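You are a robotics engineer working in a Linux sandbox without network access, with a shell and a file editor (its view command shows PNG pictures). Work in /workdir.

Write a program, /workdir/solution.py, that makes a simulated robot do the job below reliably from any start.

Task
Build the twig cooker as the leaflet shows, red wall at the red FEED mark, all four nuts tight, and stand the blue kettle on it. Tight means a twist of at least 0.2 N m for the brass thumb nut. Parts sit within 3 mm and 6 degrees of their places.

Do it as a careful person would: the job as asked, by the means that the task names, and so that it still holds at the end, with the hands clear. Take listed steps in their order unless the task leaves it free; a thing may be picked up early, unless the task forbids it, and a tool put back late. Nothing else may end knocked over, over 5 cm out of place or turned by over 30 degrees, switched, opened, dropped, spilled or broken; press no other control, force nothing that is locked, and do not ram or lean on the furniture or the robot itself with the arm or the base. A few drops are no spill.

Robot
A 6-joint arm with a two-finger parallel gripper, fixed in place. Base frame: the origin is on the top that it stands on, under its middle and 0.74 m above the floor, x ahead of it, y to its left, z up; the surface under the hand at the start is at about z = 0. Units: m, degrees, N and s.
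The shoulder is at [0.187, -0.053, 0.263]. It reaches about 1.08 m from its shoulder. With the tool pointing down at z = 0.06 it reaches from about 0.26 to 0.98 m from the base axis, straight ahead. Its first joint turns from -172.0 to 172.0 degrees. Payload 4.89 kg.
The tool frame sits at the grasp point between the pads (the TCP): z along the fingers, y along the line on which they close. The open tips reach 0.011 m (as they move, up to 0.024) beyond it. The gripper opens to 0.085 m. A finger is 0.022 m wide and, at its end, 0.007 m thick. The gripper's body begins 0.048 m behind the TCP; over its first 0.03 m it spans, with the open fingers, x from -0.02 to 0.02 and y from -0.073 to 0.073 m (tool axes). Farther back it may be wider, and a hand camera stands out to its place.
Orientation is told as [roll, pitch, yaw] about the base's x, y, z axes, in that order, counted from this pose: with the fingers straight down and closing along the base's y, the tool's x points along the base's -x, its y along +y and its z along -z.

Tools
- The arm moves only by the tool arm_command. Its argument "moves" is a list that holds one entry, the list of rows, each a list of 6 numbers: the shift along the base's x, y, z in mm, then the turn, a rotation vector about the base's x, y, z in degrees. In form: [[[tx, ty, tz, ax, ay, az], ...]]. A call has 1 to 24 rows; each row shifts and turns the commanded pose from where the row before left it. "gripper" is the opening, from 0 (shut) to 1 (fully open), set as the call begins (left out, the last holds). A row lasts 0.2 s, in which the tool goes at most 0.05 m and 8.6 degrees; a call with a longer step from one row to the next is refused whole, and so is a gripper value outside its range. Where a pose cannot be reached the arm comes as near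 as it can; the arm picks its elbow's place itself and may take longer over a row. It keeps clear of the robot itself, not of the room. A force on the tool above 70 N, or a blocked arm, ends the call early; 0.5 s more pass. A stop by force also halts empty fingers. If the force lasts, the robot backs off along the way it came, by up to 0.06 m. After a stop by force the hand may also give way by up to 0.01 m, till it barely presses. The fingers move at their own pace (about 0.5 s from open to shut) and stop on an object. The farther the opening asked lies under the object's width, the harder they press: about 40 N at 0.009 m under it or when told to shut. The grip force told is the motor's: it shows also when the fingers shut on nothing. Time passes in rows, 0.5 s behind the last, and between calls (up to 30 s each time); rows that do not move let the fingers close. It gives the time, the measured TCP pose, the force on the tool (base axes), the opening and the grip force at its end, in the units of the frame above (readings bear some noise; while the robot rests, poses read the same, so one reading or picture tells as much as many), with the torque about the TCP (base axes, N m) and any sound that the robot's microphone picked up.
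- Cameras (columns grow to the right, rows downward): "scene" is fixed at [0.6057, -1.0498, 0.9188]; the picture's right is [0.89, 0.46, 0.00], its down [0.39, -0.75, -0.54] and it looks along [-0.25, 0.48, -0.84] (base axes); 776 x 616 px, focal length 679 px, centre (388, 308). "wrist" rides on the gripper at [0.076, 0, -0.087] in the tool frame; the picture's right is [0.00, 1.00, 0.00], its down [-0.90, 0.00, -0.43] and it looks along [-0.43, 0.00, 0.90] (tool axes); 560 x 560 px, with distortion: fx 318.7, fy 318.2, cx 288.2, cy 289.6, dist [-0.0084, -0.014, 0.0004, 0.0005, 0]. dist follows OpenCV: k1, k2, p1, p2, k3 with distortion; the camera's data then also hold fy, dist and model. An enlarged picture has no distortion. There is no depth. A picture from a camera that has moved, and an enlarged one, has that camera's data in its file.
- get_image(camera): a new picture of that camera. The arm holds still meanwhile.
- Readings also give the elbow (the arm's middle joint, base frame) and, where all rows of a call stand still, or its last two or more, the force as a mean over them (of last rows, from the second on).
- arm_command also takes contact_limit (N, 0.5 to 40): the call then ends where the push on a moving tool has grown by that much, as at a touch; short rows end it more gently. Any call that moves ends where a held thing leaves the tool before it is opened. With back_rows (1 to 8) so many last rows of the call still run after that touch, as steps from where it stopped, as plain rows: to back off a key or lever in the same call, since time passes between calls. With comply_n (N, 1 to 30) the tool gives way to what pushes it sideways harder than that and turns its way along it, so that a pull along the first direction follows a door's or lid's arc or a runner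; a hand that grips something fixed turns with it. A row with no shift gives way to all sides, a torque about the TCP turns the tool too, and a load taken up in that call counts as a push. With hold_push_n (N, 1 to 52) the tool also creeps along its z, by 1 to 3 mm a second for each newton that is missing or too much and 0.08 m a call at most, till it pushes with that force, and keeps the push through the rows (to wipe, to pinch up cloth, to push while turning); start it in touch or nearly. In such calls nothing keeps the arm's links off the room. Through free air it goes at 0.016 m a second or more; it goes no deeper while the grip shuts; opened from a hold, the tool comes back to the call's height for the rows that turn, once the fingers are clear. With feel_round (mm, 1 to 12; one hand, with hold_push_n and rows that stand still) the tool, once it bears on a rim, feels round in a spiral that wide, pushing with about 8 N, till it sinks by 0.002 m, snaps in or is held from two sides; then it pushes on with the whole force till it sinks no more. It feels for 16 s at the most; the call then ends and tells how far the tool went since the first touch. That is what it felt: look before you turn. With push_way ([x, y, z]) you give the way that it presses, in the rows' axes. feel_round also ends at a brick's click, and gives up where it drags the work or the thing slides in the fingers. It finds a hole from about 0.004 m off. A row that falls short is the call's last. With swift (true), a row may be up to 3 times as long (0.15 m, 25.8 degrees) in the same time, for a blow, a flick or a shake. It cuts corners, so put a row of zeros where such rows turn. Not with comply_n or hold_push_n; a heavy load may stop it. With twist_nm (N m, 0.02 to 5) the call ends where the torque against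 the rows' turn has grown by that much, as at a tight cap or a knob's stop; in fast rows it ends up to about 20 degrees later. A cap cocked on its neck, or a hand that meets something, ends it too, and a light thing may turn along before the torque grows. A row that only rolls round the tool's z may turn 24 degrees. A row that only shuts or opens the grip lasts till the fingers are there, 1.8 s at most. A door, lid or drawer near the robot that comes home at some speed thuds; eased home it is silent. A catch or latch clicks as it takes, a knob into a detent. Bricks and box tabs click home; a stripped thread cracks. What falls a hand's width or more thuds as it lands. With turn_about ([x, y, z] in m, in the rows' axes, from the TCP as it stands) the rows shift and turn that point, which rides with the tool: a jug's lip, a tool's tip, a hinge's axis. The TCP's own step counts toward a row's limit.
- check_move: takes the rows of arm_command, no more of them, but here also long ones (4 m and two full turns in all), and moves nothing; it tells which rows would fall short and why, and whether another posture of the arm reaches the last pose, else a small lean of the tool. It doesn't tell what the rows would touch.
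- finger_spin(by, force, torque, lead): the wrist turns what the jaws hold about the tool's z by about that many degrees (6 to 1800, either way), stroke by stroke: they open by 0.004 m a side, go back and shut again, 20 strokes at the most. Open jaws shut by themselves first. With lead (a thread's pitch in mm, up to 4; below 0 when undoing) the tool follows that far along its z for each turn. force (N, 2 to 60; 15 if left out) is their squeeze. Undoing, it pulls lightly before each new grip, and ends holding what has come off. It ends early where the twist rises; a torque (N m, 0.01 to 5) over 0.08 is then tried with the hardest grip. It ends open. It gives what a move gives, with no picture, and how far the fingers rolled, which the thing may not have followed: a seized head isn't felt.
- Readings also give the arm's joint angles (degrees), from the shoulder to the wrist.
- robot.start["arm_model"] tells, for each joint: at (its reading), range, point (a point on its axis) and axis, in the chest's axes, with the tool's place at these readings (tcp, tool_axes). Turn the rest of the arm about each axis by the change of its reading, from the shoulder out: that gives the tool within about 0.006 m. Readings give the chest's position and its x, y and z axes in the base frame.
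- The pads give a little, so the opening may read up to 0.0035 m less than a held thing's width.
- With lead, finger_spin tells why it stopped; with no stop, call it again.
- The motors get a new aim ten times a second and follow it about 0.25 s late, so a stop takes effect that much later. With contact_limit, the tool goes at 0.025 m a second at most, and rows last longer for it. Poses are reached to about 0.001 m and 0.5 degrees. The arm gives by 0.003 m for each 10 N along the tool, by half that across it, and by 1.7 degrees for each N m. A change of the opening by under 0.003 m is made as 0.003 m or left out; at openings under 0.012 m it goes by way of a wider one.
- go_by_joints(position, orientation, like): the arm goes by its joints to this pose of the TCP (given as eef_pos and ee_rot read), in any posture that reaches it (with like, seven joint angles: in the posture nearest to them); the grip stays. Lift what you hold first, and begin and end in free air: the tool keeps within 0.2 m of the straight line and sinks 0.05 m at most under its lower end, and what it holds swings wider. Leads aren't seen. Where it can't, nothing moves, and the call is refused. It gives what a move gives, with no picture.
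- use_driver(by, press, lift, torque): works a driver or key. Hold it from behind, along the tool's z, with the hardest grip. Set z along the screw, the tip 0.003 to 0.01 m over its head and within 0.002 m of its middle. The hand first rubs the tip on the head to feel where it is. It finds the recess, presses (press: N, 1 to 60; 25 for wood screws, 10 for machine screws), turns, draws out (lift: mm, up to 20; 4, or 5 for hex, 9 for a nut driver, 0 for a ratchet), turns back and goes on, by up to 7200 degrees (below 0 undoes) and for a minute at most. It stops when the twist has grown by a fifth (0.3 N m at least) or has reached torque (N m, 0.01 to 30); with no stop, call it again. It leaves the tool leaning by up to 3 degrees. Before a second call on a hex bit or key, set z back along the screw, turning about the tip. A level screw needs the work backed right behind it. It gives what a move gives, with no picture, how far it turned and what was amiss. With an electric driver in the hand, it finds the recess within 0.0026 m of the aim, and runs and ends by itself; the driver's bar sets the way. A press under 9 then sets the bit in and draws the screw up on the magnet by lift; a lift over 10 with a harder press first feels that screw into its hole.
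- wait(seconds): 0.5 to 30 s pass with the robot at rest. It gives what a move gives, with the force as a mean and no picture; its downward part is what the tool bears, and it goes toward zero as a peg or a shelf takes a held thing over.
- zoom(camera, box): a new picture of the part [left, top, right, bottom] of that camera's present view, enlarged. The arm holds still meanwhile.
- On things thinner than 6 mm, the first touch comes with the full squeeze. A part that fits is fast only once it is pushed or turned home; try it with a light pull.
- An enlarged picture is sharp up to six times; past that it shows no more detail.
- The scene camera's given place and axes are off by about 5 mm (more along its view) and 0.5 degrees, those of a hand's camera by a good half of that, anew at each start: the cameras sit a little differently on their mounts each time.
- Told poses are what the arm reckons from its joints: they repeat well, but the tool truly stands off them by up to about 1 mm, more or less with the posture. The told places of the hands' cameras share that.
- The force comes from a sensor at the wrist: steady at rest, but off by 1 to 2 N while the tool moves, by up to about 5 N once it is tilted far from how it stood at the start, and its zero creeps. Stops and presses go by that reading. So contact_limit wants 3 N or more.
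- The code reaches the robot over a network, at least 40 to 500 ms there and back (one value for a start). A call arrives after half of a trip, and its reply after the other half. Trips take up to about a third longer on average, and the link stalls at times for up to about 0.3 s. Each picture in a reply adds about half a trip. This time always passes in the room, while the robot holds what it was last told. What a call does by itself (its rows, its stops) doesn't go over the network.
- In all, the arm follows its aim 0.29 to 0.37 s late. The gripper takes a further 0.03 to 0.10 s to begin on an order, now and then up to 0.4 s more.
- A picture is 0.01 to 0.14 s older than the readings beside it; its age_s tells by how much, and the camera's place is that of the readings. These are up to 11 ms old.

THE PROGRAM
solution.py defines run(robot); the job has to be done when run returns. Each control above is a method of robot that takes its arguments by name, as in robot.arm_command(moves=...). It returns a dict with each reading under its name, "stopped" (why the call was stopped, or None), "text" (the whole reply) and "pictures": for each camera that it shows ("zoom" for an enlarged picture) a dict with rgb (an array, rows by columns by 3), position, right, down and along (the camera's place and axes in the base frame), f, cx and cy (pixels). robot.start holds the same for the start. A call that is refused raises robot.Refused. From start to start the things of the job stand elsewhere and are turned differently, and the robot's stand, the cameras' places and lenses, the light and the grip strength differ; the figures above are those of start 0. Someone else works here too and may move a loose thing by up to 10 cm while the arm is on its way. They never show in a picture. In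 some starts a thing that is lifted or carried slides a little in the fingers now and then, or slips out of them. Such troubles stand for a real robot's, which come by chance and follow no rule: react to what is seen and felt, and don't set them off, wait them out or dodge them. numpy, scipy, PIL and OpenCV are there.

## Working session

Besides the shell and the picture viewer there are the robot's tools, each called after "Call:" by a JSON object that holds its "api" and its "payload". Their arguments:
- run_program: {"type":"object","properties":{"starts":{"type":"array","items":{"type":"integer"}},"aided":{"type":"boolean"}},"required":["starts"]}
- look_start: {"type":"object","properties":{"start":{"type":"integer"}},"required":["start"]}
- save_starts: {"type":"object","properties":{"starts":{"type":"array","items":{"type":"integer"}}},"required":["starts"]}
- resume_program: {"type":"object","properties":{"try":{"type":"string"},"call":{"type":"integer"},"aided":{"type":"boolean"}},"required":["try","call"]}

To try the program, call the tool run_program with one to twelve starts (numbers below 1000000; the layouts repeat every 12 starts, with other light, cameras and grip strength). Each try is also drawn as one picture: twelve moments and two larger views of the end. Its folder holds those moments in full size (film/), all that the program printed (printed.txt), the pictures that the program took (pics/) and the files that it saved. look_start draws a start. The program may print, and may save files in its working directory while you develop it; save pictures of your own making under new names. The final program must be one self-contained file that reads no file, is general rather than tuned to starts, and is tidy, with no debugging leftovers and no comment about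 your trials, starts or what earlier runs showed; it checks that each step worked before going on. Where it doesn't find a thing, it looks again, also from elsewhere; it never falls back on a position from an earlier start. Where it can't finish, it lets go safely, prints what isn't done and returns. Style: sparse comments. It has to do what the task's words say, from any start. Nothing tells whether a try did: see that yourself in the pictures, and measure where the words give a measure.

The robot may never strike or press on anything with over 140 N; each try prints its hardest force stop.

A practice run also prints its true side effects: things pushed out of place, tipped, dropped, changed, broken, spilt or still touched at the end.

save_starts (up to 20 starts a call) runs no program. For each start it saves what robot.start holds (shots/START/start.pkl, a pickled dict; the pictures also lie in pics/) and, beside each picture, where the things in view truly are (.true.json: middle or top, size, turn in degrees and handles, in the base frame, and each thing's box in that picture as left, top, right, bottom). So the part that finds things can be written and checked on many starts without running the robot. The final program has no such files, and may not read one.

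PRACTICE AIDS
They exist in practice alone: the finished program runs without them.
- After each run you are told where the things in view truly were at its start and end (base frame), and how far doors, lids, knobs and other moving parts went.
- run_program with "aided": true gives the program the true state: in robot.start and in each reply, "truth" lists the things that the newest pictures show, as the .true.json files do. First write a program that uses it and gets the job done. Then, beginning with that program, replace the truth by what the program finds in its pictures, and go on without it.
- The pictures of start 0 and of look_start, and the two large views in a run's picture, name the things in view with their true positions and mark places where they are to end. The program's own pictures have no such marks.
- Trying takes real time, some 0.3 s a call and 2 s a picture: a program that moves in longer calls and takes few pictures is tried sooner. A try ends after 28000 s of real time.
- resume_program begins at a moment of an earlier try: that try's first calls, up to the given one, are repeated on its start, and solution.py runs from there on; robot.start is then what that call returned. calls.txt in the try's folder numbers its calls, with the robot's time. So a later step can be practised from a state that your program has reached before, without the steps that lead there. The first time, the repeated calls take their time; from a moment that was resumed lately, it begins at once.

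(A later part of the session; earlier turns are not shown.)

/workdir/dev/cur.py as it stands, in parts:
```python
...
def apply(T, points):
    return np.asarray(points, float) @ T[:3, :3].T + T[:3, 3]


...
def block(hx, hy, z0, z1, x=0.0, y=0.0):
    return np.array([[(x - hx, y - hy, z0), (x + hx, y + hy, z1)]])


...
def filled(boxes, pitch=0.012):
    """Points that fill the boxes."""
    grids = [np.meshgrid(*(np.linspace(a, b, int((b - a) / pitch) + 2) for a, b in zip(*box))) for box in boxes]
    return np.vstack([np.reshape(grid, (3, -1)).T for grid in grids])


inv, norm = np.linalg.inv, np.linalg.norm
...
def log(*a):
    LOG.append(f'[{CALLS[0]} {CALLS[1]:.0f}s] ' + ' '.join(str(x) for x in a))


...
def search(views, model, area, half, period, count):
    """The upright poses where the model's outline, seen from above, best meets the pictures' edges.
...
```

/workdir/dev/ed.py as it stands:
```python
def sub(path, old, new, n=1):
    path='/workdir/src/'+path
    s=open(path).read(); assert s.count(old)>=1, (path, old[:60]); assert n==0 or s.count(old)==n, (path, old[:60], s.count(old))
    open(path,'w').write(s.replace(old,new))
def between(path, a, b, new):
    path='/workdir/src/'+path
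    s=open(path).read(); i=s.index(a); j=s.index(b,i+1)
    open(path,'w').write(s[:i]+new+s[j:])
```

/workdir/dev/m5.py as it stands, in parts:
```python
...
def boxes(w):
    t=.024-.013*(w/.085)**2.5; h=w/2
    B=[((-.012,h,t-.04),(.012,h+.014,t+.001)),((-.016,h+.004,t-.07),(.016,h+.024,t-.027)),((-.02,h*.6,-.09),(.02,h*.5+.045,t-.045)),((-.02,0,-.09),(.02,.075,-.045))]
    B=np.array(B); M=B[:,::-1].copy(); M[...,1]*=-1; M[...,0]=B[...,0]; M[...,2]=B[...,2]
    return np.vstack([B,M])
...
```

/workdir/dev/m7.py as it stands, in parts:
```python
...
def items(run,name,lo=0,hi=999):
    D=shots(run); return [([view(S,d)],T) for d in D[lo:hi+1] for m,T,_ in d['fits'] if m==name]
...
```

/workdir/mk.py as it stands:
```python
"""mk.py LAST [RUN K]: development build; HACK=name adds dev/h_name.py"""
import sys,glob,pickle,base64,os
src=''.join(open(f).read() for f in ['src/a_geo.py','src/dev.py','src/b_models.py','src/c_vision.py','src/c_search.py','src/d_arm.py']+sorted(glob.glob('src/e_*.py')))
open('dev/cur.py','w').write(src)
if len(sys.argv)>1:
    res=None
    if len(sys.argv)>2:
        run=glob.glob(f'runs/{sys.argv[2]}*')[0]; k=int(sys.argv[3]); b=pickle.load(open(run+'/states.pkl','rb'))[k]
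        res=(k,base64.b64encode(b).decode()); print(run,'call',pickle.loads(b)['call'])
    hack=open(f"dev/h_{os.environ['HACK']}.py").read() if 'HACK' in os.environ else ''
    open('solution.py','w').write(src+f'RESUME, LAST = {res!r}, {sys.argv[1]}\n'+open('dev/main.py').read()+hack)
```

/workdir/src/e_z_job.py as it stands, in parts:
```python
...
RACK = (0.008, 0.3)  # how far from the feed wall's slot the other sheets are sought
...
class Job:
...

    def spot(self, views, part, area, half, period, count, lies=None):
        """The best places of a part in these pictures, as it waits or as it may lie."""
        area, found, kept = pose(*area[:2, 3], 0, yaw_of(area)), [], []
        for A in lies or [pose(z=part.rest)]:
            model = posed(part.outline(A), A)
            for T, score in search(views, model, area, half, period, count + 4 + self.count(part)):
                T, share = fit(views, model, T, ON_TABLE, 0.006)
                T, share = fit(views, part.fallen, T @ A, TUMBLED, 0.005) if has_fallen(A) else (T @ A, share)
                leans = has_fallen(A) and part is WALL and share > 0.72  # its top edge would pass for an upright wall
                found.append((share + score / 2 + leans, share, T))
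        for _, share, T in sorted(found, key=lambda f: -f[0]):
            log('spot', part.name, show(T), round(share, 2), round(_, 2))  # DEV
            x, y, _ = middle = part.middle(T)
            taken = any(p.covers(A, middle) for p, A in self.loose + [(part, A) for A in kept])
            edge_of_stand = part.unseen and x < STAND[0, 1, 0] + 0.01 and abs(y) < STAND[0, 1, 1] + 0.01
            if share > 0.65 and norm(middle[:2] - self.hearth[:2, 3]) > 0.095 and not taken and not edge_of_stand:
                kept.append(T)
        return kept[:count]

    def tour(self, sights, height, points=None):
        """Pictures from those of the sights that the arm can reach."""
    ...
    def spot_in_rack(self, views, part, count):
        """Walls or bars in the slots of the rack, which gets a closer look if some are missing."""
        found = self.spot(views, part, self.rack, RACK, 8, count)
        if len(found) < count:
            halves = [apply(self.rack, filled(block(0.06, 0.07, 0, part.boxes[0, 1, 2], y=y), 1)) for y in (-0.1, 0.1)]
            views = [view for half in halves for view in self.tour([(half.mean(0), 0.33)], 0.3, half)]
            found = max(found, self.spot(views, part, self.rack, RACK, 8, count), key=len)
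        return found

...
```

```bash
cd /workdir && python - <<'E'
import sys; sys.path.insert(0,'dev')
from ed import *
between('e_z_job.py',"            halves = [apply(self.rack","            found = max(found, self.spot(views, part, self.rack","""            views = []
            for y in (-0.1, 0.1):
                half = apply(self.rack, filled(block(0.06, 0.07, 0, part.boxes[0, 1, 2], y=y), 1))
                views += self.tour([(half.mean(0) + self.rack[:3, 1] * k, 0.33) for k in (-0.04, 0.04)], 0.3, half)
""")
E
HACK=rack python mk.py 0
```

```text
(no output)
```

Call:
{"api": "run_program", "payload": {"starts": [408,410,414,419], "aided": true}}

```text
start 408: the program ran to its end; ended at 96 s after 67 calls; force stops 0; side effects: none; picture: runs/034_start408/film.png
truly, at the start (base frame, m): cooker hearth middle [0.278, -0.517, 0.065], turned 85.0 degrees; grooved post middle [0.353, -0.955, 0.062], turned 62.0 degrees; grooved post middle [0.377, -0.911, 0.062], turned 62.0 degrees; grooved post middle [0.292, -0.922, 0.062], turned 62.0 degrees; grooved post middle [0.315, -0.878, 0.062], turned 62.0 degrees; feed wall middle [0.393, -0.727, 0.06], turned 86.0 degrees; vented wall middle [0.343, -0.723, 0.06], turned 86.0 degrees; vented wall middle [0.293, -0.719, 0.06], turned 86.0 degrees; vented wall middle [0.243, -0.715, 0.06], turned 86.0 degrees; ash pan middle [0.446, -0.292, 0.012], turned 84.0 degrees; fire grate middle [0.448, -0.118, 0.014], turned 95.0 degrees; top plate middle [0.239, -0.276, 0.01], turned 87.0 degrees; pot bar middle [0.493, -0.735, 0.022], turned 86.0 degrees; pot bar middle [0.444, -0.731, 0.022], turned 86.0 degrees; blue billy kettle middle [0.198, -0.107, 0.06], turned 167.0 degrees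; brass thumb nut middle [0.503, -0.608, 0.009], turned 83.0 degrees
truly, at the end (base frame, m): cooker hearth middle [0.278, -0.517, 0.065], turned 85.0 degrees; grooved post middle [0.353, -0.955, 0.062], turned 62.0 degrees; grooved post middle [0.377, -0.911, 0.062], turned 62.0 degrees; grooved post middle [0.292, -0.922, 0.062], turned 62.0 degrees; grooved post middle [0.315, -0.878, 0.062], turned 62.0 degrees; feed wall middle [0.393, -0.727, 0.06], turned 86.0 degrees; vented wall middle [0.343, -0.723, 0.06], turned 86.0 degrees; vented wall middle [0.293, -0.719, 0.06], turned 86.0 degrees; vented wall middle [0.243, -0.715, 0.06], turned 86.0 degrees; ash pan middle [0.446, -0.292, 0.012], turned 84.0 degrees; fire grate middle [0.448, -0.118, 0.014], turned 95.0 degrees; top plate middle [0.239, -0.276, 0.01], turned 87.0 degrees; pot bar middle [0.493, -0.735, 0.022], turned 86.0 degrees; pot bar middle [0.444, -0.731, 0.022], turned 86.0 degrees; blue billy kettle middle [0.198, -0.107, 0.06], turned 167.0 degrees; brass thumb nut middle [0.503, -0.608, 0.009], turned 83.0 degrees
[3, 2, [1.4, 1.3, 1.3], [0.8, 1.3]]

start 410: the program ran to its end; ended at 108 s after 59 calls; force stops 0; side effects: none; picture: runs/034_start410/film.png
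truly, at the start (base frame, m): cooker hearth middle [0.506, -0.31, 0.065], turned 8.0 degrees; grooved post middle [0.083, -0.489, 0.062], turned 9.0 degrees; grooved post middle [0.133, -0.481, 0.062], turned 9.0 degrees; grooved post middle [0.072, -0.42, 0.062], turned 9.0 degrees; grooved post middle [0.121, -0.412, 0.062], turned 9.0 degrees; feed wall middle [0.241, -0.401, 0.06], turned 3.0 degrees; vented wall middle [0.238, -0.351, 0.06], turned 3.0 degrees; vented wall middle [0.235, -0.302, 0.06], turned 3.0 degrees; vented wall middle [0.232, -0.252, 0.06], turned 3.0 degrees; ash pan middle [0.684, -0.443, 0.012], turned 2.0 degrees; fire grate middle [0.835, -0.45, 0.014], turned 12.0 degrees; top plate middle [0.713, -0.235, 0.01], turned -1.0 degrees; pot bar middle [0.246, -0.502, 0.022], turned 3.0 degrees; pot bar middle [0.243, -0.452, 0.022], turned 3.0 degrees; blue billy kettle middle [0.89, -0.28, 0.06], turned 72.0 degrees; brass thumb nut middle [0.36, -0.416, 0.009], turned 6.0 degrees
truly, at the end (base frame, m): cooker hearth middle [0.506, -0.31, 0.065], turned 8.0 degrees; grooved post middle [0.083, -0.489, 0.062], turned 9.0 degrees; grooved post middle [0.133, -0.481, 0.062], turned 9.0 degrees; grooved post middle [0.072, -0.42, 0.062], turned 9.0 degrees; grooved post middle [0.121, -0.412, 0.062], turned 9.0 degrees; feed wall middle [0.241, -0.401, 0.06], turned 3.0 degrees; vented wall middle [0.238, -0.351, 0.06], turned 3.0 degrees; vented wall middle [0.235, -0.302, 0.06], turned 3.0 degrees; vented wall middle [0.232, -0.252, 0.06], turned 3.0 degrees; ash pan middle [0.684, -0.443, 0.012], turned 2.0 degrees; fire grate middle [0.835, -0.45, 0.014], turned 12.0 degrees; top plate middle [0.713, -0.235, 0.01], turned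 -1.0 degrees; pot bar middle [0.246, -0.502, 0.022], turned 3.0 degrees; pot bar middle [0.243, -0.452, 0.022], turned 3.0 degrees; blue billy kettle middle [0.89, -0.28, 0.06], turned 72.0 degrees; brass thumb nut middle [0.36, -0.416, 0.009], turned 6.0 degrees
[3, 2, [1.9, 1.9, 1.0], [0.4, 0.1]]

start 414: the program ran to its end; ended at 134 s after 83 calls; force stops 0; side effects: none; picture: runs/034_start414/film.png
truly, at the start (base frame, m): cooker hearth middle [0.324, -0.52, 0.065], turned 97.0 degrees; grooved post middle [0.37, -0.939, 0.062], turned 72.0 degrees; grooved post middle [0.385, -0.891, 0.062], turned 72.0 degrees; grooved post middle [0.303, -0.918, 0.062], turned 72.0 degrees; grooved post middle [0.318, -0.87, 0.062], turned 72.0 degrees; feed wall middle [0.398, -0.741, 0.06], turned 97.0 degrees; vented wall middle [0.349, -0.747, 0.06], turned 97.0 degrees; vented wall middle [0.299, -0.753, 0.06], turned 97.0 degrees; vented wall middle [0.249, -0.76, 0.06], turned 97.0 degrees; ash pan middle [0.462, -0.314, 0.012], turned 85.0 degrees; fire grate middle [0.416, -0.128, 0.014], turned 83.0 degrees; top plate middle [0.239, -0.307, 0.01], turned 107.0 degrees; pot bar middle [0.499, -0.729, 0.022], turned 97.0 degrees; pot bar middle [0.449, -0.735, 0.022], turned 97.0 degrees; blue billy kettle middle [0.24, -0.138, 0.06], turned 179.0 degrees; brass thumb nut middle [0.472, -0.601, 0.009], turned 88.0 degrees
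truly, at the end (base frame, m): cooker hearth middle [0.324, -0.52, 0.065], turned 97.0 degrees; grooved post middle [0.37, -0.939, 0.062], turned 72.0 degrees; grooved post middle [0.385, -0.891, 0.062], turned 72.0 degrees; grooved post middle [0.303, -0.918, 0.062], turned 72.0 degrees; grooved post middle [0.318, -0.87, 0.062], turned 72.0 degrees; feed wall middle [0.398, -0.741, 0.06], turned 97.0 degrees; vented wall middle [0.349, -0.747, 0.06], turned 97.0 degrees; vented wall middle [0.299, -0.753, 0.06], turned 97.0 degrees; vented wall middle [0.249, -0.76, 0.06], turned 97.0 degrees; ash pan middle [0.462, -0.314, 0.012], turned 85.0 degrees; fire grate middle [0.416, -0.128, 0.014], turned 83.0 degrees; top plate middle [0.239, -0.307, 0.01], turned 107.0 degrees; pot bar middle [0.499, -0.729, 0.022], turned 97.0 degrees; pot bar middle [0.449, -0.735, 0.022], turned 97.0 degrees; blue billy kettle middle [0.24, -0.138, 0.06], turned 179.0 degrees; brass thumb nut middle [0.472, -0.601, 0.009], turned 88.0 degrees
[3, 2, [1.7, 2.0, 1.1], [0.4, 0.9]]

start 419: the program ran to its end; ended at 114 s after 83 calls; force stops 0; side effects: none; picture: runs/034_start419/film.png
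truly, at the start (base frame, m): cooker hearth middle [0.305, -0.512, 0.065], turned 115.0 degrees; grooved post middle [0.371, -0.902, 0.062], turned 117.0 degrees; grooved post middle [0.348, -0.857, 0.062], turned 117.0 degrees; grooved post middle [0.308, -0.934, 0.062], turned 117.0 degrees; grooved post middle [0.286, -0.889, 0.062], turned 117.0 degrees; feed wall middle [0.343, -0.736, 0.06], turned 94.0 degrees; vented wall middle [0.293, -0.74, 0.06], turned 94.0 degrees; vented wall middle [0.244, -0.744, 0.06], turned 94.0 degrees; vented wall middle [0.194, -0.748, 0.06], turned 94.0 degrees; ash pan middle [0.44, -0.315, 0.012], turned 90.0 degrees; fire grate middle [0.456, -0.174, 0.014], turned 81.0 degrees; top plate middle [0.255, -0.282, 0.01], turned 96.0 degrees; pot bar middle [0.444, -0.728, 0.022], turned 94.0 degrees; pot bar middle [0.394, -0.732, 0.022], turned 94.0 degrees; blue billy kettle middle [0.214, -0.095, 0.06], turned 160.0 degrees; brass thumb nut middle [0.494, -0.617, 0.009], turned 97.0 degrees
truly, at the end (base frame, m): cooker hearth middle [0.305, -0.512, 0.065], turned 115.0 degrees; grooved post middle [0.371, -0.902, 0.062], turned 117.0 degrees; grooved post middle [0.348, -0.857, 0.062], turned 117.0 degrees; grooved post middle [0.308, -0.934, 0.062], turned 117.0 degrees; grooved post middle [0.286, -0.889, 0.062], turned 117.0 degrees; feed wall middle [0.343, -0.736, 0.06], turned 94.0 degrees; vented wall middle [0.293, -0.74, 0.06], turned 94.0 degrees; vented wall middle [0.244, -0.744, 0.06], turned 94.0 degrees; vented wall middle [0.194, -0.748, 0.06], turned 94.0 degrees; ash pan middle [0.44, -0.315, 0.012], turned 90.0 degrees; fire grate middle [0.456, -0.174, 0.014], turned 81.0 degrees; top plate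 middle [0.255, -0.282, 0.01], turned 96.0 degrees; pot bar middle [0.444, -0.728, 0.022], turned 94.0 degrees; pot bar middle [0.394, -0.732, 0.022], turned 94.0 degrees; blue billy kettle middle [0.214, -0.095, 0.06], turned 160.0 degrees; brass thumb nut middle [0.494, -0.617, 0.009], turned 97.0 degrees
[3, 2, [1.0, 1.8, 1.8], [0.7, 0.5]]
```

```bash
cd /workdir && for s in 408 410 414 419; do echo == $s; grep -v " send \|>>" runs/034_start$s/log.txt | sed -n '/CLOSE/,$p' | grep -i "wall\|bar\|CLOSE\|hearth\|TROUBLE" | grep -v "END\|truth format" | cut -c1-130 | awk '{ if ($3=="spot" && $(NF-1)<0.45) next; print}' | head -40; done
```

```text
== 408
[34 49s] CLOSE vented wall
[49 74s] spot vented wall (342.11 -724.03 8.77 | -0.00 -0.00 85.34) 1.0 1.49
[49 74s] spot vented wall (241.98 -715.81 8.13 | -0.00 0.00 85.35) 0.98 1.47
[49 74s] spot vented wall (292.07 -719.92 8.44 | 0.00 -0.00 85.35) 0.98 1.47
[49 74s] spot vented wall (392.89 -718.82 9.65 | -0.00 -0.00 85.35) 0.76 1.06
[49 74s] spot vented wall (508.67 -727.21 10.81 | 0.00 0.00 85.47) 0.52 0.85
[49 74s] spot vented wall (469.92 -724.11 9.93 | 0.00 0.00 85.35) 0.47 0.74
[49 74s] CLOSE bar with its notch down
[65 94s] spot bar with its notch down (444.13 -731.80 8.86 | 0.00 0.00 85.35) 1.0 1.48
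[65 94s] spot bar with its notch down (494.03 -735.74 9.13 | 0.00 -0.00 85.36) 1.0 1.47
[65 94s] spot bar with its notch down (253.26 -717.79 9.49 | -0.00 -0.00 85.35) 0.55 0.85
[65 94s] spot bar with its notch down (345.48 -726.26 10.95 | -0.00 -0.00 85.33) 0.59 0.84
[65 94s] spot bar with its notch down (279.91 -711.23 9.94 | -0.00 -0.00 85.34) 0.45 0.7
[65 94s] spot bar with its notch down (320.14 -719.49 9.90 | -0.00 -0.00 85.36) 0.45 0.69
== 410
[26 51s] CLOSE vented wall
[41 81s] spot vented wall (234.62 -300.18 9.39 | -0.00 0.00 3.11) 1.0 1.5
[41 81s] spot vented wall (231.87 -250.15 9.41 | 0.00 0.00 3.13) 1.0 1.5
[41 81s] spot vented wall (237.33 -350.21 9.34 | -0.00 0.00 3.10) 1.0 1.5
[41 81s] spot vented wall (239.88 -399.91 9.78 | -0.00 -0.00 3.14) 0.65 0.86
[41 81s] spot vented wall (252.31 -514.19 9.81 | 0.00 -0.00 3.16) 0.49 0.79
[41 81s] CLOSE bar with its notch down
[57 105s] spot bar with its notch down (243.36 -452.14 10.46 | 0.00 -0.00 3.12) 1.0 1.5
[57 105s] spot bar with its notch down (246.04 -501.97 10.38 | 0.00 -0.00 3.11) 1.0 1.47
[57 105s] spot bar with its notch down (227.00 -291.68 11.46 | -0.00 -0.00 3.09) 0.68 1.01
[57 105s] spot bar with its notch down (224.18 -253.90 10.89 | -0.00 -0.00 3.09) 0.59 0.85
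[57 105s] spot bar with its notch down (222.30 -225.69 9.91 | -0.00 -0.00 3.12) 0.48 0.76
[57 105s] spot bar with its notch down (231.26 -385.52 10.01 | -0.00 -0.00 3.05) 0.48 0.76
== 414
[49 86s] CLOSE vented wall
[65 108s] spot vented wall (297.49 -753.87 9.50 | 0.00 -0.00 97.08) 1.0 1.48
[65 108s] spot vented wall (347.11 -747.68 9.41 | 0.00 -0.00 97.08) 1.0 1.48
[65 108s] spot vented wall (247.86 -759.99 9.53 | 0.00 -0.00 97.09) 1.0 1.48
[65 108s] spot vented wall (523.49 -733.78 8.24 | 0.00 0.00 97.11) 0.69 1.03
[65 108s] CLOSE bar with its notch down
[81 130s] spot bar with its notch down (448.56 -735.09 10.12 | 0.00 -0.00 97.10) 1.0 1.48
[81 130s] spot bar with its notch down (498.09 -729.01 10.14 | 0.00 0.00 97.08) 1.0 1.47
[81 130s] spot bar with its notch down (258.15 -760.43 9.21 | -0.00 0.00 97.10) 0.57 0.87
[81 130s] spot bar with its notch down (218.49 -761.53 9.96 | -0.00 0.00 97.10) 0.47 0.74
[81 130s] spot bar with its notch down (349.06 -740.86 9.93 | 0.00 0.00 97.10) 0.49 0.73
[81 130s] spot bar with its notch down (283.37 -747.84 9.97 | -0.00 -0.00 97.10) 0.47 0.71
== 419
[49 74s] CLOSE vented wall
[65 93s] spot vented wall (292.08 -739.61 10.21 | 0.00 -0.00 94.29) 1.0 1.48
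[65 93s] spot vented wall (242.30 -743.35 10.09 | 0.00 -0.00 94.31) 1.0 1.47
[65 93s] spot vented wall (192.46 -747.06 9.90 | 0.00 -0.00 94.35) 1.0 1.47
[65 93s] spot vented wall (470.09 -732.72 9.70 | 0.00 0.00 94.36) 0.52 0.82
[65 93s] spot vented wall (414.38 -738.60 10.25 | 0.00 -0.00 94.30) 0.47 0.73
[65 93s] CLOSE bar with its notch down
[81 112s] spot bar with its notch down (393.69 -731.39 8.73 | 0.00 0.00 94.34) 1.0 1.49
[81 112s] spot bar with its notch down (443.62 -727.63 8.71 | 0.00 0.00 94.30) 1.0 1.46
[81 112s] spot bar with its notch down (201.82 -741.01 8.99 | -0.00 -0.00 94.32) 0.61 0.93
[81 112s] spot bar with its notch down (162.76 -751.74 10.05 | -0.00 0.00 94.36) 0.49 0.76
[81 112s] spot bar with its notch down (228.22 -740.36 10.07 | -0.00 -0.00 94.30) 0.5 0.75
[81 112s] spot bar with its notch down (294.07 -733.54 9.41 | 0.00 -0.00 94.28) 0.48 0.72
```

```bash
cd /workdir && python - <<'E'
import sys; sys.path.insert(0,'dev')
from ed import *
sub('e_z_job.py',"def spot(self, views, part, area, half, period, count, lies=None):","def spot(self, views, part, area, half, period, count, lies=None, least=0.65):")
sub('e_z_job.py',"if share > 0.65 and norm(middle","if share > least and norm(middle")
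sub('e_z_job.py',"found = max(found, self.spot(views, part, self.rack, RACK, 8, count), key=len)","found = max(found, self.spot(views, part, self.rack, RACK, 8, count, least=0.8), key=len)")
E
python - <<'E'
import glob,re,numpy as np,collections
D=collections.defaultdict(list)
for f in sorted(glob.glob('/workdir/runs/0[1-3]*/log.txt')):
    for l in open(f):
        m=re.search(r'fit (\w+) .* placed \(([-\d.]+) ([-\d.]+) ([-\d.]+)',l)
        if m and 'tool' not in l: D[m[1]].append((round(float(np.hypot(float(m[2]),float(m[3]))),1),f.split('/')[3]))
for k,v in D.items():
    a=np.array([x for x,_ in v]); print(k,len(a),np.percentile(a,[50,75,90,95]).round(1),sorted(v)[-8:])
E
```

```text
nut_edges 239 [0.5 0.7 1.  2. ] [(2.2, '020_start102'), (2.5, '020_start102'), (90.7, '010_start15'), (90.9, '010_start15'), (91.5, '011_start15'), (91.7, '011_start15'), (91.9, '010_start15'), (92.8, '010_start15')]
bar_edges 96 [0.5 0.8 1.2 1.3] [(1.2, '020_start111'), (1.3, '015_start26'), (1.3, '015_start30'), (1.3, '024_start213'), (1.3, '024_start214'), (1.4, '032_start415'), (2.1, '015_start39'), (3.7, '010_start15')]
kettle_edges 45 [0.4 0.6 0.9 1.2] [(0.7, '024_start211'), (0.7, '024_start212'), (0.8, '024_start210'), (0.9, '032_start417'), (1.1, '020_start105'), (1.2, '015_start24'), (1.5, '015_start29'), (2.6, '010_start15')]
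held_post_edges 279 [0.7 0.9 1.4 1.7] [(2.1, '015_start36'), (2.1, '015_start36'), (2.1, '024_start204'), (2.2, '024_start210'), (2.3, '023_start150'), (2.3, '032_start408'), (2.5, '015_start24'), (2.7, '012_start24')]
pan_rim_edges 72 [0.7 1.1 1.7 1.9] [(1.7, '015_start45'), (1.7, '024_start206'), (1.8, '024_start207'), (1.9, '020_start107'), (2.0, '020_start105'), (6.3, '022_start139'), (7.6, '022_start139'), (7.7, '022_start139')]
grate_edges 69 [0.4 0.6 0.9 1.1] [(0.9, '016_start32'), (0.9, '022_start132'), (1.0, '024_start209'), (1.1, '015_start45'), (1.1, '022_start133'), (1.2, '020_start107'), (1.2, '029_start317'), (1.5, '024_start212')]
wall_edges 237 [0.4 0.6 0.9 1.2] [(1.7, '012_start24'), (1.7, '020_start107'), (1.9, '012_start25'), (1.9, '012_start35'), (2.0, '012_start35'), (2.0, '020_start107'), (2.1, '012_start33'), (2.2, '012_start29')]
feed_wall_edges 65 [0.4 0.6 0.8 0.9] [(0.8, '012_start29'), (0.8, '020_start109'), (0.8, '024_start205'), (0.8, '024_start207'), (0.9, '012_start35'), (0.9, '015_start46'), (1.0, '023_start140'), (1.2, '020_start108')]
near_plate_edges 107 [0.6 0.9 1.1 1.2] [(1.1, '029_start319'), (1.1, '029_start321'), (1.2, '029_start312'), (1.2, '029_start317'), (1.2, '029_start321'), (1.3, '029_start314'), (1.3, '029_start321'), (1.5, '015_start24')]
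```

```bash
cd /workdir && python - <<'E'
import glob,re,numpy as np,ast
for f in sorted(glob.glob('/workdir/runs/0[1-3]*/log.txt')):
    L=open(f).read().split('\n')
    e=[l for l in L if ' END ' in l]
    if not e: continue
    m=re.search(r'END \(([-\d.]+) ([-\d.]+).*?\) (\[.*\])',e[0])
    T=ast.literal_eval(m[3]); 
    g=lambda n:[np.array(t[1]) for t in T if n in t[0]]
    if not g('kettle') or g('kettle')[0][2]<0.2 or not g('plate'): continue
    pl=g('plate')[0]
    placed=[re.search(r'placed \(([-\d.]+) ([-\d.]+)',l).groups() for l in L if 'fit pan_rim' in l and 'placed' in l]
    print(f.split('/')[3], 'pan',[((p-pl)[:2]*1000).round(0).tolist() for p in g('pan')],'grate',[((p-pl)[:2]*1000).round(0).tolist() for p in g('grate')], placed[-1:])
E
sed -n '/CHECKPOINT 4/,/CHECKPOINT 6/p' runs/020_start105/log.txt | cut -c1-190 | grep -v "spot " | head -70
```

```text
015_start24 pan [[0.0, 1.0]] grate [[1.0, 1.0]] [('0.06', '0.39')]
015_start26 pan [[0.0, 0.0]] grate [[0.0, 0.0]] [('0.38', '0.16')]
015_start29 pan [[0.0, 0.0]] grate [[0.0, 0.0]] [('-0.14', '-0.14')]
015_start30 pan [[0.0, 0.0]] grate [[0.0, -1.0]] [('0.72', '-0.35')]
015_start31 pan [[1.0, 0.0]] grate [[0.0, -1.0]] [('1.18', '-0.41')]
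015_start36 pan [[0.0, -1.0]] grate [[0.0, 0.0]] [('-0.52', '-0.72')]
015_start37 pan [[0.0, 0.0]] grate [[0.0, -1.0]] [('0.62', '-0.31')]
015_start39 pan [[1.0, 1.0]] grate [[0.0, 0.0]] [('0.56', '1.04')]
015_start40 pan [[1.0, 0.0]] grate [[1.0, 0.0]] [('0.21', '-0.26')]
015_start44 pan [[-1.0, 0.0]] grate [[-1.0, 0.0]] [('0.08', '0.04')]
015_start45 pan [[-1.0, 0.0]] grate [[0.0, -1.0]] [('-0.67', '1.56')]
015_start46 pan [[0.0, 0.0]] grate [[0.0, 0.0]] [('-0.05', '-0.37')]
019_start36 pan [[0.0, -1.0]] grate [[0.0, 0.0]] []
020_start100 pan [[0.0, 1.0]] grate [[0.0, 1.0]] [('-0.10', '0.29')]
020_start103 pan [[0.0, -1.0]] grate [[0.0, -1.0]] [('-0.29', '0.28')]
020_start104 pan [[-1.0, -1.0]] grate [[-1.0, 0.0]] [('-0.49', '-0.31')]
020_start105 pan [[-2.0, 0.0]] grate [[-1.0, 0.0]] [('-0.10', '2.02')]
020_start106 pan [[0.0, 1.0]] grate [[0.0, 1.0]] [('-0.18', '-0.68')]
020_start109 pan [[-1.0, 0.0]] grate [[-1.0, 0.0]] [('0.22', '-0.39')]
020_start110 pan [[0.0, 1.0]] grate [[-1.0, -1.0]] [('0.25', '1.27')]
020_start111 pan [[1.0, 0.0]] grate [[1.0, 0.0]] [('0.22', '0.09')]
024_start204 pan [[0.0, 0.0]] grate [[-1.0, -1.0]] [('0.36', '0.08')]
024_start205 pan [[1.0, 0.0]] grate [[0.0, 0.0]] [('0.67', '-0.75')]
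024_start206 pan [[1.0, 0.0]] grate [[0.0, -1.0]] [('1.36', '0.95')]
024_start207 pan [[1.0, 2.0]] grate [[0.0, 1.0]] [('1.22', '1.31')]
024_start208 pan [[1.0, -1.0]] grate [[0.0, -1.0]] [('0.66', '-0.21')]
024_start209 pan [[0.0, 0.0]] grate [[0.0, 0.0]] [('0.05', '-1.11')]
024_start210 pan [[0.0, -1.0]] grate [[1.0, -1.0]] [('0.15', '-0.45')]
024_start211 pan [[0.0, -1.0]] grate [[-1.0, -1.0]] [('0.58', '-0.87')]
024_start212 pan [[0.0, 1.0]] grate [[-1.0, 0.0]] [('0.87', '-0.96')]
024_start213 pan [[-1.0, 0.0]] grate [[1.0, 0.0]] [('0.01', '1.37')]
024_start214 pan [[0.0, -1.0]] grate [[0.0, 0.0]] [('-0.50', '-0.09')]
024_start215 pan [[-2.0, 0.0]] grate [[-1.0, 0.0]] [('-0.35', '0.79')]
032_start408 pan [[-1.0, -1.0]] grate [[-1.0, 0.0]] [('-0.36', '-0.37')]
032_start415 pan [[0.0, 0.0]] grate [[-1.0, 0.0]] [('0.59', '-0.66')]
032_start417 pan [[-2.0, 1.0]] grate [[-1.0, 0.0]] [('-0.18', '1.36')]
032_start419 pan [[0.0, -1.0]] grate [[0.0, 0.0]] [('-0.47', '0.54')]
[136 231s] CHECKPOINT 4
[136 231s] plan ash pan 7.45 (-14.49 54.09 31.00 | 180.00 0.00 15.00) (0.00 0.00 12.00 | 0.00 0.00 -30.00) [-67.17   0.32  -1.16] [-87.05   0.44   3.96] 0.0205 0.0043
[137 236s] send 10 {'gripper': 0.22352941176470587} [ 0.3481 -0.3384  0.1851] F [ 0.4 -0.1  0.6] M [0.01, 0.06, 0.01] w 0.0195 stop None
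[138 236s] fit pan_edges (399.30 -315.94 -0.84 | 0.00 -0.00 98.99) 1.0 shot 43  TRUE [ 0.7 -0.1  0.8] tilt 0
[139 241s] send 24 {'contact_limit': 6} [ 0.3479 -0.3387  0.073 ] F [0.  0.  0.8] M [0.0, 0.02, 0.03] w 0.0195 stop None
[140 242s] send 3 {'contact_limit': 6} [ 0.3479 -0.3384  0.0603] F [0.2 0.4 1. ] M [-0.08, 0.05, 0.03] w 0.0195 stop None
[141 242s] fit pan_edges (399.43 -315.98 -1.02 | 0.00 -0.00 98.99) 1.0 shot 44  TRUE [ 0.6 -0.   1. ] tilt 0
[142 245s] send 9 {'contact_limit': 6} [ 0.3482 -0.3388  0.0298] F [0.  0.1 0.5] M [-0.01, 0.01, 0.02] w 0.0195 stop None
[143 245s] fit pan_edges (399.80 -316.07 -1.02 | 0.00 -0.00 98.99) 1.0 shot 45  TRUE [0.2 0.1 1. ] tilt 0
[144 247s]    >> arm_command mean force: [-0.03, 0.19, 0.8]
[144 247s] send 2 {'gripper': 0.0} [ 0.3481 -0.3389  0.0299] F [0.  0.1 1.5] M [-0.1, 0.01, 0.04] w 0.0039 stop None
[144 247s] hold vs nominal (-0.17 0.52 -0.08 | 0.10 -0.20 -0.30) grip 35.4 0.0039
[145 249s] send 8 {} [ 0.3479 -0.3386  0.0698] F [ 0.1  0.1 -1.5] M [-0.05, 0.11, 0.01] w 0.0039 stop None
[146 249s] fit pan_rim_edges (398.82 -316.49 38.91 | 0.14 0.04 98.69) 0.83 shot 46 in hand (-0.22 -0.41 -0.28 | 0.15 -0.21 0.01) TRUE [0.2 0.5 1.1] tilt 0
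[147 251s] send 6 {} [ 0.3478 -0.3382  0.1915] F [-0.3  0.1 -1.6] M [-0.06, 0.05, 0.01] w 0.0039 stop None
[148 254s] send 10 {} [ 0.2217 -0.5331  0.1915] F [ 0.8  0.3 -2. ] M [-0.05, 0.22, 0.0] w 0.0039 stop None
[149 256s] send 6 {} [ 0.2219 -0.5332  0.0724] F [ 0.   0.2 -1.5] M [-0.05, 0.11, 0.04] w 0.0039 stop None
[150 256s] fit pan_rim_edges (277.74 -534.53 41.62 | 0.11 -0.04 73.99) 0.87 shot 47 in hand (-0.17 0.32 -0.06 | -0.05 0.18 0.01) TRUE [0.2 0.5 0.4] tilt 0
[151 256s] fit hearth_edges (277.73 -533.99 -0.15 | 0.06 -0.09 103.94) 0.73 shot 48 hearth (0.06 -0.51 -0.10 | -0.00 0.00 -0.05)
[152 258s] send 4 {} [ 0.2225 -0.5326  0.0483] F [ 0.6  0.8 -1.2] M [-0.12, 0.19, 0.01] w 0.0039 stop None
[153 260s] send 4 {} [ 0.2215 -0.5328  0.0473] F [ 0.  -0.1 -1.4] M [-0.01, 0.1, 0.03] w 0.0039 stop None
[154 261s] send 4 {} [ 0.2213 -0.5327  0.0476] F [ 0.3  0.7 -1.4] M [-0.1, 0.15, 0.02] w 0.0039 stop None
[155 263s] send 4 {} [ 0.2222 -0.5328  0.0473] F [-0.1  0.2 -1.2] M [-0.03, 0.09, 0.03] w 0.0039 stop None
[156 264s] send 4 {} [ 0.2221 -0.5327  0.0478] F [-0.1 -0.1 -0.7] M [0.0, 0.1, 0.03] w 0.0039 stop None
[156 264s] lined up 5 [-0.1983 -0.0295 -0.1604] [-0.0972 -0.009  -0.042 ]
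[157 264s] fit pan_rim_edges (279.76 -534.63 15.28 | -1.03 -0.29 73.97) 0.86 shot 49 in hand (-0.52 1.21 2.88 | -1.17 -0.16 0.02) TRUE [-1.5  0.6  2.7] tilt 0
[158 266s] send 4 {} [ 0.2204 -0.5324  0.0505] F [ 0.   0.1 -0.7] M [-0.03, 0.1, 0.01] w 0.0039 stop None
[159 268s] send 4 {} [ 0.2211 -0.5328  0.0503] F [ 0.  -0.3 -1.6] M [0.03, 0.1, 0.02] w 0.0039 stop None
[160 269s] send 4 {} [ 0.2207 -0.5314  0.0506] F [ 0.4  0.2 -1.3] M [-0.03, 0.16, 0.03] w 0.0039 stop None
[161 271s] send 4 {} [ 0.2209 -0.532   0.051 ] F [-0.1  0.2 -1.6] M [-0.03, 0.1, 0.02] w 0.0039 stop None
[162 272s] send 4 {} [ 0.2208 -0.5319  0.0506] F [ 0.6  0.8 -1.8] M [-0.13, 0.19, 0.02] w 0.0039 stop None
[163 274s] send 4 {} [ 0.2211 -0.5321  0.0508] F [-0.5  0.5 -1.2] M [-0.07, 0.02, 0.03] w 0.0039 stop None
[164 276s] send 4 {} [ 0.2203 -0.5327  0.0504] F [ 1.   0.1 -1.3] M [-0.01, 0.24, 0.01] w 0.0039 stop None
[165 277s] send 4 {} [ 0.2209 -0.5319  0.0505] F [-0.1  0.6 -1.2] M [-0.08, 0.09, 0.02] w 0.0039 stop None
[165 277s] lined up 7 [0.4729 0.4859 0.1802] [-0. -0. -0.]
[166 277s] fit pan_rim_edges (278.00 -533.63 16.49 | -0.20 -0.49 73.96) 0.86 shot 50 in hand (-0.05 -0.12 0.73 | -0.45 0.21 -0.00) TRUE [-1.9  0.7  2.5] tilt 2
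[167 280s] send 6 {'contact_limit': 4} [ 0.221  -0.5322  0.0457] F [ 0.2  0.1 -1.2] M [-0.02, 0.13, 0.02] w 0.0039 stop None
[168 282s]    >> arm_command stopped in row 8: the force on the tool changed by as much as was asked; the commanded pose now lies on the row's line, as far along as the tool got
[168 282s] send 8 {'contact_limit': 6} [ 0.2204 -0.5324  0.042 ] F [-0.1  0.1  1.6] M [0.0, -0.1, 0.02] w 0.0039 stop stopped in row 8: the force on the tool changed by as much as was asked;
[168 282s] bottom (-0.31 0.03 8.64 | -0.87 -0.28 -29.98)
[169 283s]    >> arm_command mean force: [-0.07, 0.36, 0.55]
[169 283s] send 2 {'gripper': 0.22352941176470587} [ 0.2206 -0.5323  0.042 ] F [0.  0.4 0.6] M [-0.07, 0.02, 0.01] w 0.0189 stop None
[170 285s] send 7 {} [ 0.2206 -0.5324  0.1842] F [0.4 0.5 0.3] M [-0.09, 0.07, 0.0] w 0.0189 stop None
[171 285s] fit pan_rim_edges (275.77 -533.54 11.15 | 0.07 0.01 73.94) 0.92 shot 51 placed (-0.10 2.02 -0.71 | -0.03 0.06 -0.00) TRUE [ 0.2 -0.5  0.9] tilt 0
[171 285s] CHECKPOINT 5
[171 285s] plan grate 0.34 (0.00 0.00 37.00 | 180.00 0.00 30.00) (0.00 0.00 30.00 | 0.00 0.00 0.00) [-38.04   0.27  33.34] [-81.21   0.46 -35.16] 0.0546 0.009
[172 290s] send 18 {'gripper': 0.5176470588235293} [ 0.4341 -0.1224  0.184 ] F [0.  0.1 0.5] M [0.0, 0.02, 0.0] w 0.0441 stop None
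[173 290s] fit grate_edges (434.17 -122.83 -0.72 | 0.00 -0.00 78.60) 0.99 shot 52  TRUE [0.8 0.8 1.2] tilt 0
[174 296s] send 24 {'contact_limit': 6} [ 0.434  -0.1225  0.0736] F [0.1 0.4 0.9] M [-0.07, 0.05, 0.02] w 0.0441 stop None
[175 297s] send 2 {'contact_limit': 6} [ 0.4338 -0.1221  0.0661] F [0.5 0.5 0.3] M [-0.08, 0.1, 0.03] w 0.0441 stop None
[176 297s] fit grate_edges (434.54 -122.91 -0.66 | 0.00 -0.00 78.62) 0.98 shot 53  TRUE [0.5 0.9 1.2] tilt 0
[177 299s] send 8 {'contact_limit': 6} [ 0.4349 -0.1231  0.0367] F [-0.4  0.7  0.5] M [-0.11, -0.05, 0.02] w 0.0441 stop None
[178 299s] fit grate_edges (434.40 -122.72 -0.36 | 0.00 -0.00 78.61) 0.94 shot 54  TRUE [0.6 0.7 0.9] tilt 0
[179 301s]    >> arm_command mean force: [-0.41, 0.72, 0.99]
[179 301s] send 2 {'gripper': 0.0} [ 0.4348 -0.123   0.0366] F [-0.9  1.1  0.4] M [-0.13, -0.14, 0.02] w 0.0273 stop None
[179 301s] hold vs nominal (0.39 -0.29 -0.04 | -0.10 0.00 0.19) grip 38.5 0.0273
[180 303s] send 8 {} [ 0.4349 -0.1229  0.0762] F [ 0.2  0.7 -2.4] M [-0.1, 0.04, 0.01] w 0.0273 stop None
[181 303s] fit grate_edges (434.52 -123.06 39.11 | 0.14 -0.00 78.31) 0.95 shot 55 in hand (-0.47 -0.34 0.13 | -0.08 0.07 0.49) TRUE [0.4 1.1 0.4] tilt 0
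[182 306s] send 6 {} [ 0.4348 -0.1229  0.1978] F [-0.2  0.4 -2.1] M [-0.08, 0.0, 0.01] w 0.0273 stop None
[183 310s] send 17 {} [ 0.278  -0.5345  0.1969] F [ 0.1 -0.3 -1.5] M [0.06, 0.04, 0.01] w 0.0273 stop None
[184 312s] send 5 {} [ 0.2779 -0.5335  0.1041] F [ 0.5  0.  -1.3] M [-0.02, 0.09, 0.02] w 0.0273 stop None
[185 312s] fit grate_edges (277.01 -533.29 67.34 | -0.08 0.17 104.13) 0.96 shot 56 in hand (0.98 -0.14 -0.33 | -0.00 -0.06 0.08) TRUE [0.  0.3 0.2] tilt 0
[186 312s] fit hearth_edges (277.22 -534.10 -0.17 | 0.06 -0.10 104.01) 0.76 shot 57 hearth (0.02 0.52 -0.02 | -0.00 -0.00 0.07)
[187 314s] send 4 {} [ 0.2785 -0.534   0.0793] F [ 0.1  0.2 -2. ] M [-0.03, 0.03, 0.02] w 0.0273 stop None
[188 315s] send 4 {} [ 0.278  -0.5345  0.0783] F [-0.1  0.  -1.5] M [-0.01, 0.01, 0.01] w 0.0273 stop None
[188 315s] lined up 2 [0.2427 0.0537 0.2927] [0.0821 0.0611 0.1869]
[189 315s] fit grate_edges (277.24 -534.49 41.36 | 0.02 0.00 103.78) 0.98 shot 58 in hand (-0.36 -0.05 0.18 | -0.00 -0.01 0.05) TRUE [-0.2  0.5  1.1] tilt 0
[190 320s] send 15 {'contact_limit': 4} [ 0.2783 -0.5349  0.0671] F [ 1.2 -0.2  1. ] M [0.05, 0.16, 0.03] w 0.0264 stop None
[191 321s]    >> arm_command stopped in row 5: the force on the tool changed by as much as was asked; the commanded pose now lies on the row's line, as far along as the tool got
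[191 321s] send 9 {'contact_limit': 6} [ 0.2781 -0.5348  0.0666] F [-0.1 -0.1 -1.4] M [0.01, 0.03, 0.03] w 0.0264 stop stopped in row 5: the force on the tool changed by as much as was asked
```

```bash
cd /workdir && python - <<'E'
import glob,re,numpy as np
for f in sorted(glob.glob('/workdir/runs/0[23]*/log.txt')):
    L=[l for l in open(f) if 'fit pan_rim' in l and 'TRUE' in l]
    if not L: continue
    out=[]
    for l in L:
        m=re.search(r'\) ([\d.]+) shot (\d+) (in hand|placed) \(([-\d.]+) ([-\d.]+) ([-\d.]+).*TRUE \[(.*?)\]',l)
        if not m: continue
        t=np.array(m[7].split(),float)
        out.append(f"{m[2]}:{m[3][0]} {float(m[1]):.2f} dz{float(m[6]):.1f} e{np.hypot(*t[:2]):.1f},{t[2]:.1f}")
    print(f.split('/')[3][:3]+f.split('/')[3][9:],' | '.join(out))
E
```

```text
020100 46:i 0.92 dz0.1 e0.9,0.3 | 47:i 0.92 dz-0.9 e0.9,-0.7 | 49:i 0.79 dz0.4 e0.7,-0.2 | 50:p 0.89 dz-0.7 e0.8,0.1
020101 47:i 0.86 dz0.8 e1.1,0.9 | 48:i 0.93 dz0.2 e0.5,0.2 | 50:i 0.93 dz0.9 e0.1,1.3 | 51:p 0.93 dz-0.5 e1.4,0.3
020102 50:i 0.92 dz0.1 e0.9,-0.5 | 51:i 0.94 dz-0.2 e1.4,-0.9 | 53:i 0.94 dz-0.3 e1.3,-0.3 | 54:p 0.89 dz-0.5 e1.1,-0.3
020103 54:i 0.89 dz-0.0 e0.4,-0.0 | 55:i 0.90 dz7.0 e0.6,-0.1 | 57:i 0.84 dz-0.2 e0.9,0.5 | 58:p 0.90 dz-0.3 e0.4,0.2
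020104 46:i 0.78 dz0.1 e0.5,0.3 | 51:i 0.75 dz-0.1 e0.4,-0.3 | 52:i 0.86 dz-0.1 e0.5,0.2 | 54:i 0.83 dz-0.2 e0.9,-0.6 | 55:p 0.92 dz-0.8 e0.7,0.5
020105 46:i 0.83 dz-0.3 e0.5,1.1 | 47:i 0.87 dz-0.1 e0.5,0.4 | 49:i 0.86 dz2.9 e1.6,2.7 | 50:i 0.86 dz0.7 e2.0,2.5 | 51:p 0.92 dz-0.7 e0.5,0.9
020106 46:i 0.79 dz-0.4 e0.8,0.1 | 47:i 0.84 dz0.2 e1.2,0.4 | 49:i 0.82 dz0.8 e0.7,0.9 | 50:p 0.92 dz-0.5 e1.5,0.7
020107 46:i 0.90 dz0.1 e1.3,0.1 | 47:i 0.74 dz0.8 e0.7,0.5 | 49:i 0.79 dz2.4 e2.1,2.7 | 50:i 0.82 dz-0.0 e1.2,2.7 | 51:p 0.90 dz-0.7 e1.1,0.5
020108 46:i 0.78 dz0.1 e0.4,0.7 | 47:i 0.80 dz0.1 e0.6,0.2 | 49:i 0.72 dz0.2 e0.7,1.0 | 50:p 0.90 dz-0.7 e0.5,0.6
020109 46:i 0.91 dz0.5 e1.3,1.1 | 47:i 0.91 dz-0.5 e1.3,0.9 | 49:i 0.91 dz0.6 e1.3,0.4 | 50:p 0.89 dz-0.6 e0.9,0.6
020110 46:i 0.97 dz0.4 e0.9,0.3 | 47:i 0.91 dz0.5 e1.1,1.1 | 49:i 0.80 dz-0.8 e0.5,1.1 | 50:p 0.97 dz-0.1 e1.2,0.0
020111 46:i 0.94 dz-0.1 e1.7,0.1 | 47:i 0.89 dz0.1 e0.8,-0.7 | 49:i 0.97 dz0.0 e0.4,0.3 | 50:p 0.93 dz-0.7 e1.5,-0.0
021121 58:i 0.77 dz-0.0 e0.7,0.0
021122 58:i 0.93 dz1.4 e1.5,1.2
021123 58:i 0.92 dz0.4 e0.8,-0.3
021125 61:i 0.92 dz-0.4 e1.0,0.3
021127 58:i 0.94 dz0.4 e1.5,-0.5
022132 83:i 0.85 dz-0.0 e1.0,0.0 | 84:i 0.89 dz0.9 e1.1,1.2 | 86:i 0.86 dz-0.2 e1.0,1.0 | 87:p 0.89 dz-0.6 e1.1,0.5
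022133 60:i 0.78 dz-0.2 e0.9,0.7 | 61:i 0.78 dz-0.5 e1.7,0.3 | 63:i 0.84 dz0.3 e1.8,0.3 | 64:p 0.90 dz-0.3 e1.2,0.6
022135 68:i 0.94 dz0.2 e1.2,2.2 | 69:i 0.94 dz-0.1 e1.1,1.0 | 71:i 0.91 dz-0.0 e1.5,1.5 | 72:p 0.94 dz-0.5 e1.4,1.3
022137 60:i 0.85 dz0.2 e0.9,0.0 | 61:i 0.91 dz1.3 e0.8,-0.3 | 63:i 0.79 dz-0.6 e1.3,-0.0 | 64:p 0.89 dz-0.5 e2.0,-0.2
022139 60:i 0.90 dz0.8 e1.1,1.6 | 61:i 0.84 dz6.0 e1.4,1.9 | 63:i 0.87 dz0.1 e0.6,1.9 | 64:p 0.29 dz-3.7 e1.5,3.7 | 65:p 0.92 dz-0.6 e0.4,0.6 | 66:p 0.91 dz-0.5 e0.2,0.5 | 71:i 0.85 dz0.9 e0.4,1.0 | 72:i 0.92 dz0.8 e0.8,1.2 | 74:i 0.90 dz0.2 e1.5,1.8 | 75:p 0.94 dz-0.8 e0.2,0.9
023140 46:i 0.86 dz-0.1 e0.8,0.2 | 47:i 0.88 dz0.7 e1.1,0.7 | 49:i 0.93 dz-0.3 e0.6,1.0 | 50:p 0.90 dz-0.4 e0.8,-0.1
023141 46:i 0.83 dz0.1 e1.7,0.2 | 47:i 0.96 dz2.9 e2.6,1.7 | 49:i 0.93 dz0.8 e2.9,2.2 | 50:p 0.93 dz-0.5 e1.3,-0.4
023142 46:i 0.92 dz-0.7 e0.6,-0.7 | 47:i 0.86 dz0.6 e0.5,-0.1 | 49:i 0.82 dz0.9 e1.3,0.5 | 50:p 0.89 dz-0.3 e1.0,-0.1
023143 46:i 0.88 dz-0.4 e1.6,0.2 | 47:i 0.85 dz-0.9 e1.4,0.0 | 49:i 0.82 dz0.7 e1.4,-0.3 | 50:p 0.88 dz-0.5 e1.3,0.1
023146 46:i 0.90 dz0.3 e0.4,0.8 | 47:i 0.97 dz0.1 e1.3,0.3 | 49:i 0.86 dz0.2 e1.2,0.7 | 50:p 0.92 dz-0.3 e1.4,0.0
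023150 46:i 0.95 dz0.2 e0.7,0.7 | 47:i 0.95 dz1.3 e1.9,1.6 | 49:i 0.94 dz0.9 e2.2,1.7 | 50:p 0.89 dz-0.5 e1.4,0.3
024204 46:i 0.86 dz-0.1 e0.8,1.2 | 47:i 0.81 dz-0.3 e0.7,0.8 | 49:i 0.84 dz1.1 e1.1,1.4 | 50:p 0.93 dz-0.7 e0.8,0.8
024205 53:i 0.85 dz0.1 e1.0,-0.1 | 54:i 0.85 dz-0.1 e0.8,0.5 | 56:i 0.89 dz2.8 e1.5,1.6 | 57:i 0.85 dz-1.0 e0.9,0.8 | 58:p 0.92 dz-0.7 e0.8,0.1
024206 46:i 0.90 dz0.8 e0.2,1.5 | 47:i 0.88 dz1.2 e0.1,2.3 | 49:i 0.86 dz1.0 e0.2,2.4 | 50:p 0.93 dz-0.1 e0.4,0.0
024207 54:i 0.92 dz0.4 e0.4,0.9 | 55:i 0.91 dz1.6 e1.7,2.4 | 57:i 0.88 dz0.2 e1.4,1.7 | 58:p 0.99 dz-0.4 e0.2,0.4
024208 46:i 0.89 dz-0.2 e0.7,-1.2 | 47:i 0.91 dz-0.3 e1.0,-0.9 | 49:i 0.85 dz1.0 e1.4,-0.2 | 50:p 0.93 dz-0.5 e1.3,-0.9
024209 46:i 0.83 dz1.4 e1.0,0.8 | 47:i 0.90 dz-0.8 e1.2,0.2 | 49:i 0.90 dz0.4 e1.0,0.7 | 50:p 0.96 dz-0.3 e0.9,-0.3
024210 53:i 0.85 dz-0.1 e1.5,0.8 | 54:i 0.95 dz-0.1 e1.7,0.2 | 56:i 0.95 dz-0.3 e1.5,0.0 | 57:p 0.86 dz-0.4 e1.6,0.3
024211 46:i 0.86 dz0.1 e0.8,0.6 | 47:i 0.80 dz0.0 e1.3,0.8 | 49:i 0.88 dz0.3 e1.3,0.3 | 50:p 0.93 dz-0.5 e0.7,0.2
024212 53:i 0.80 dz0.2 e0.6,0.7 | 54:i 0.95 dz6.8 e0.9,0.7 | 56:i 0.88 dz1.5 e2.8,1.6 | 57:i 0.85 dz-1.4 e1.2,0.4 | 58:p 0.94 dz-0.5 e1.0,0.2
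024213 46:i 0.89 dz0.3 e1.6,1.0 | 47:i 0.82 dz2.3 e2.1,2.3 | 49:i 0.93 dz0.1 e1.5,2.0 | 50:p 0.89 dz-0.3 e1.1,0.6
024214 46:i 0.77 dz0.3 e1.0,-0.0 | 47:i 0.89 dz-0.4 e1.0,-0.1 | 49:i 0.87 dz0.2 e0.3,0.1 | 50:p 0.90 dz-0.5 e0.7,-0.1
024215 46:i 0.89 dz-0.4 e0.8,0.2 | 47:i 0.86 dz2.3 e1.8,1.7 | 49:i 0.89 dz0.1 e0.8,0.8 | 50:p 0.85 dz-0.3 e0.8,-0.1
029312 47:i 0.85 dz0.6 e0.4,-0.3 | 48:i 0.85 dz-1.1 e0.6,-0.6 | 50:i 0.87 dz0.7 e0.6,0.5 | 51:p 0.92 dz-0.6 e0.6,0.2
029314 46:i 0.97 dz0.8 e1.2,-0.2 | 47:i 0.86 dz-0.2 e0.6,0.4 | 49:i 0.91 dz-0.5 e0.6,0.0 | 50:p 0.93 dz-0.4 e0.8,-0.2
029316 46:i 0.85 dz-0.3 e1.4,0.4 | 47:i 0.82 dz1.2 e1.8,1.2 | 49:i 0.85 dz-0.1 e1.1,0.5 | 50:p 0.90 dz-0.8 e0.9,0.2
029317 46:i 0.88 dz2.5 e1.5,1.9 | 47:i 0.91 dz-0.4 e1.3,1.4 | 49:i 0.94 dz-2.3 e0.9,0.7 | 50:i 0.93 dz0.3 e0.6,0.2 | 51:p 0.92 dz-0.4 e0.4,0.5
029319 46:i 0.91 dz0.6 e1.1,0.3 | 47:i 0.87 dz1.2 e1.3,1.7 | 49:i 0.87 dz-0.6 e2.2,0.9 | 50:p 0.94 dz-0.8 e1.1,0.3
029321 46:i 0.94 dz-0.3 e0.4,-0.7 | 47:i 0.87 dz-0.1 e1.3,-1.3 | 49:i 0.94 dz-0.2 e0.9,-0.6 | 50:p 0.92 dz-0.3 e1.2,-1.1
032408 46:i 0.86 dz-0.4 e0.3,0.2 | 47:i 0.86 dz1.1 e1.0,0.9 | 49:i 0.84 dz-1.1 e0.5,0.6 | 50:p 0.89 dz-0.5 e0.7,0.2
032415 46:i 0.87 dz-0.1 e0.7,1.0 | 47:i 0.95 dz1.2 e1.4,2.0 | 49:i 0.90 dz0.2 e1.9,2.4 | 50:p 0.89 dz-0.6 e0.8,1.0
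032417 46:i 0.77 dz-0.1 e1.1,0.2 | 47:i 0.83 dz3.0 e1.4,2.4 | 49:i 0.82 dz1.5 e1.8,2.7 | 50:p 0.92 dz-0.8 e0.6,0.5
032419 46:i 0.83 dz0.8 e0.7,1.2 | 47:i 0.86 dz0.7 e0.7,1.1 | 49:i 0.86 dz-0.1 e0.5,1.0 | 50:p 0.88 dz-0.5 e0.9,0.5
```

```bash
cd /workdir && python mk.py && python dev/ov.py 032_start417 46 47 49 023_start141 46 47 49
```

```text
(no output)
```

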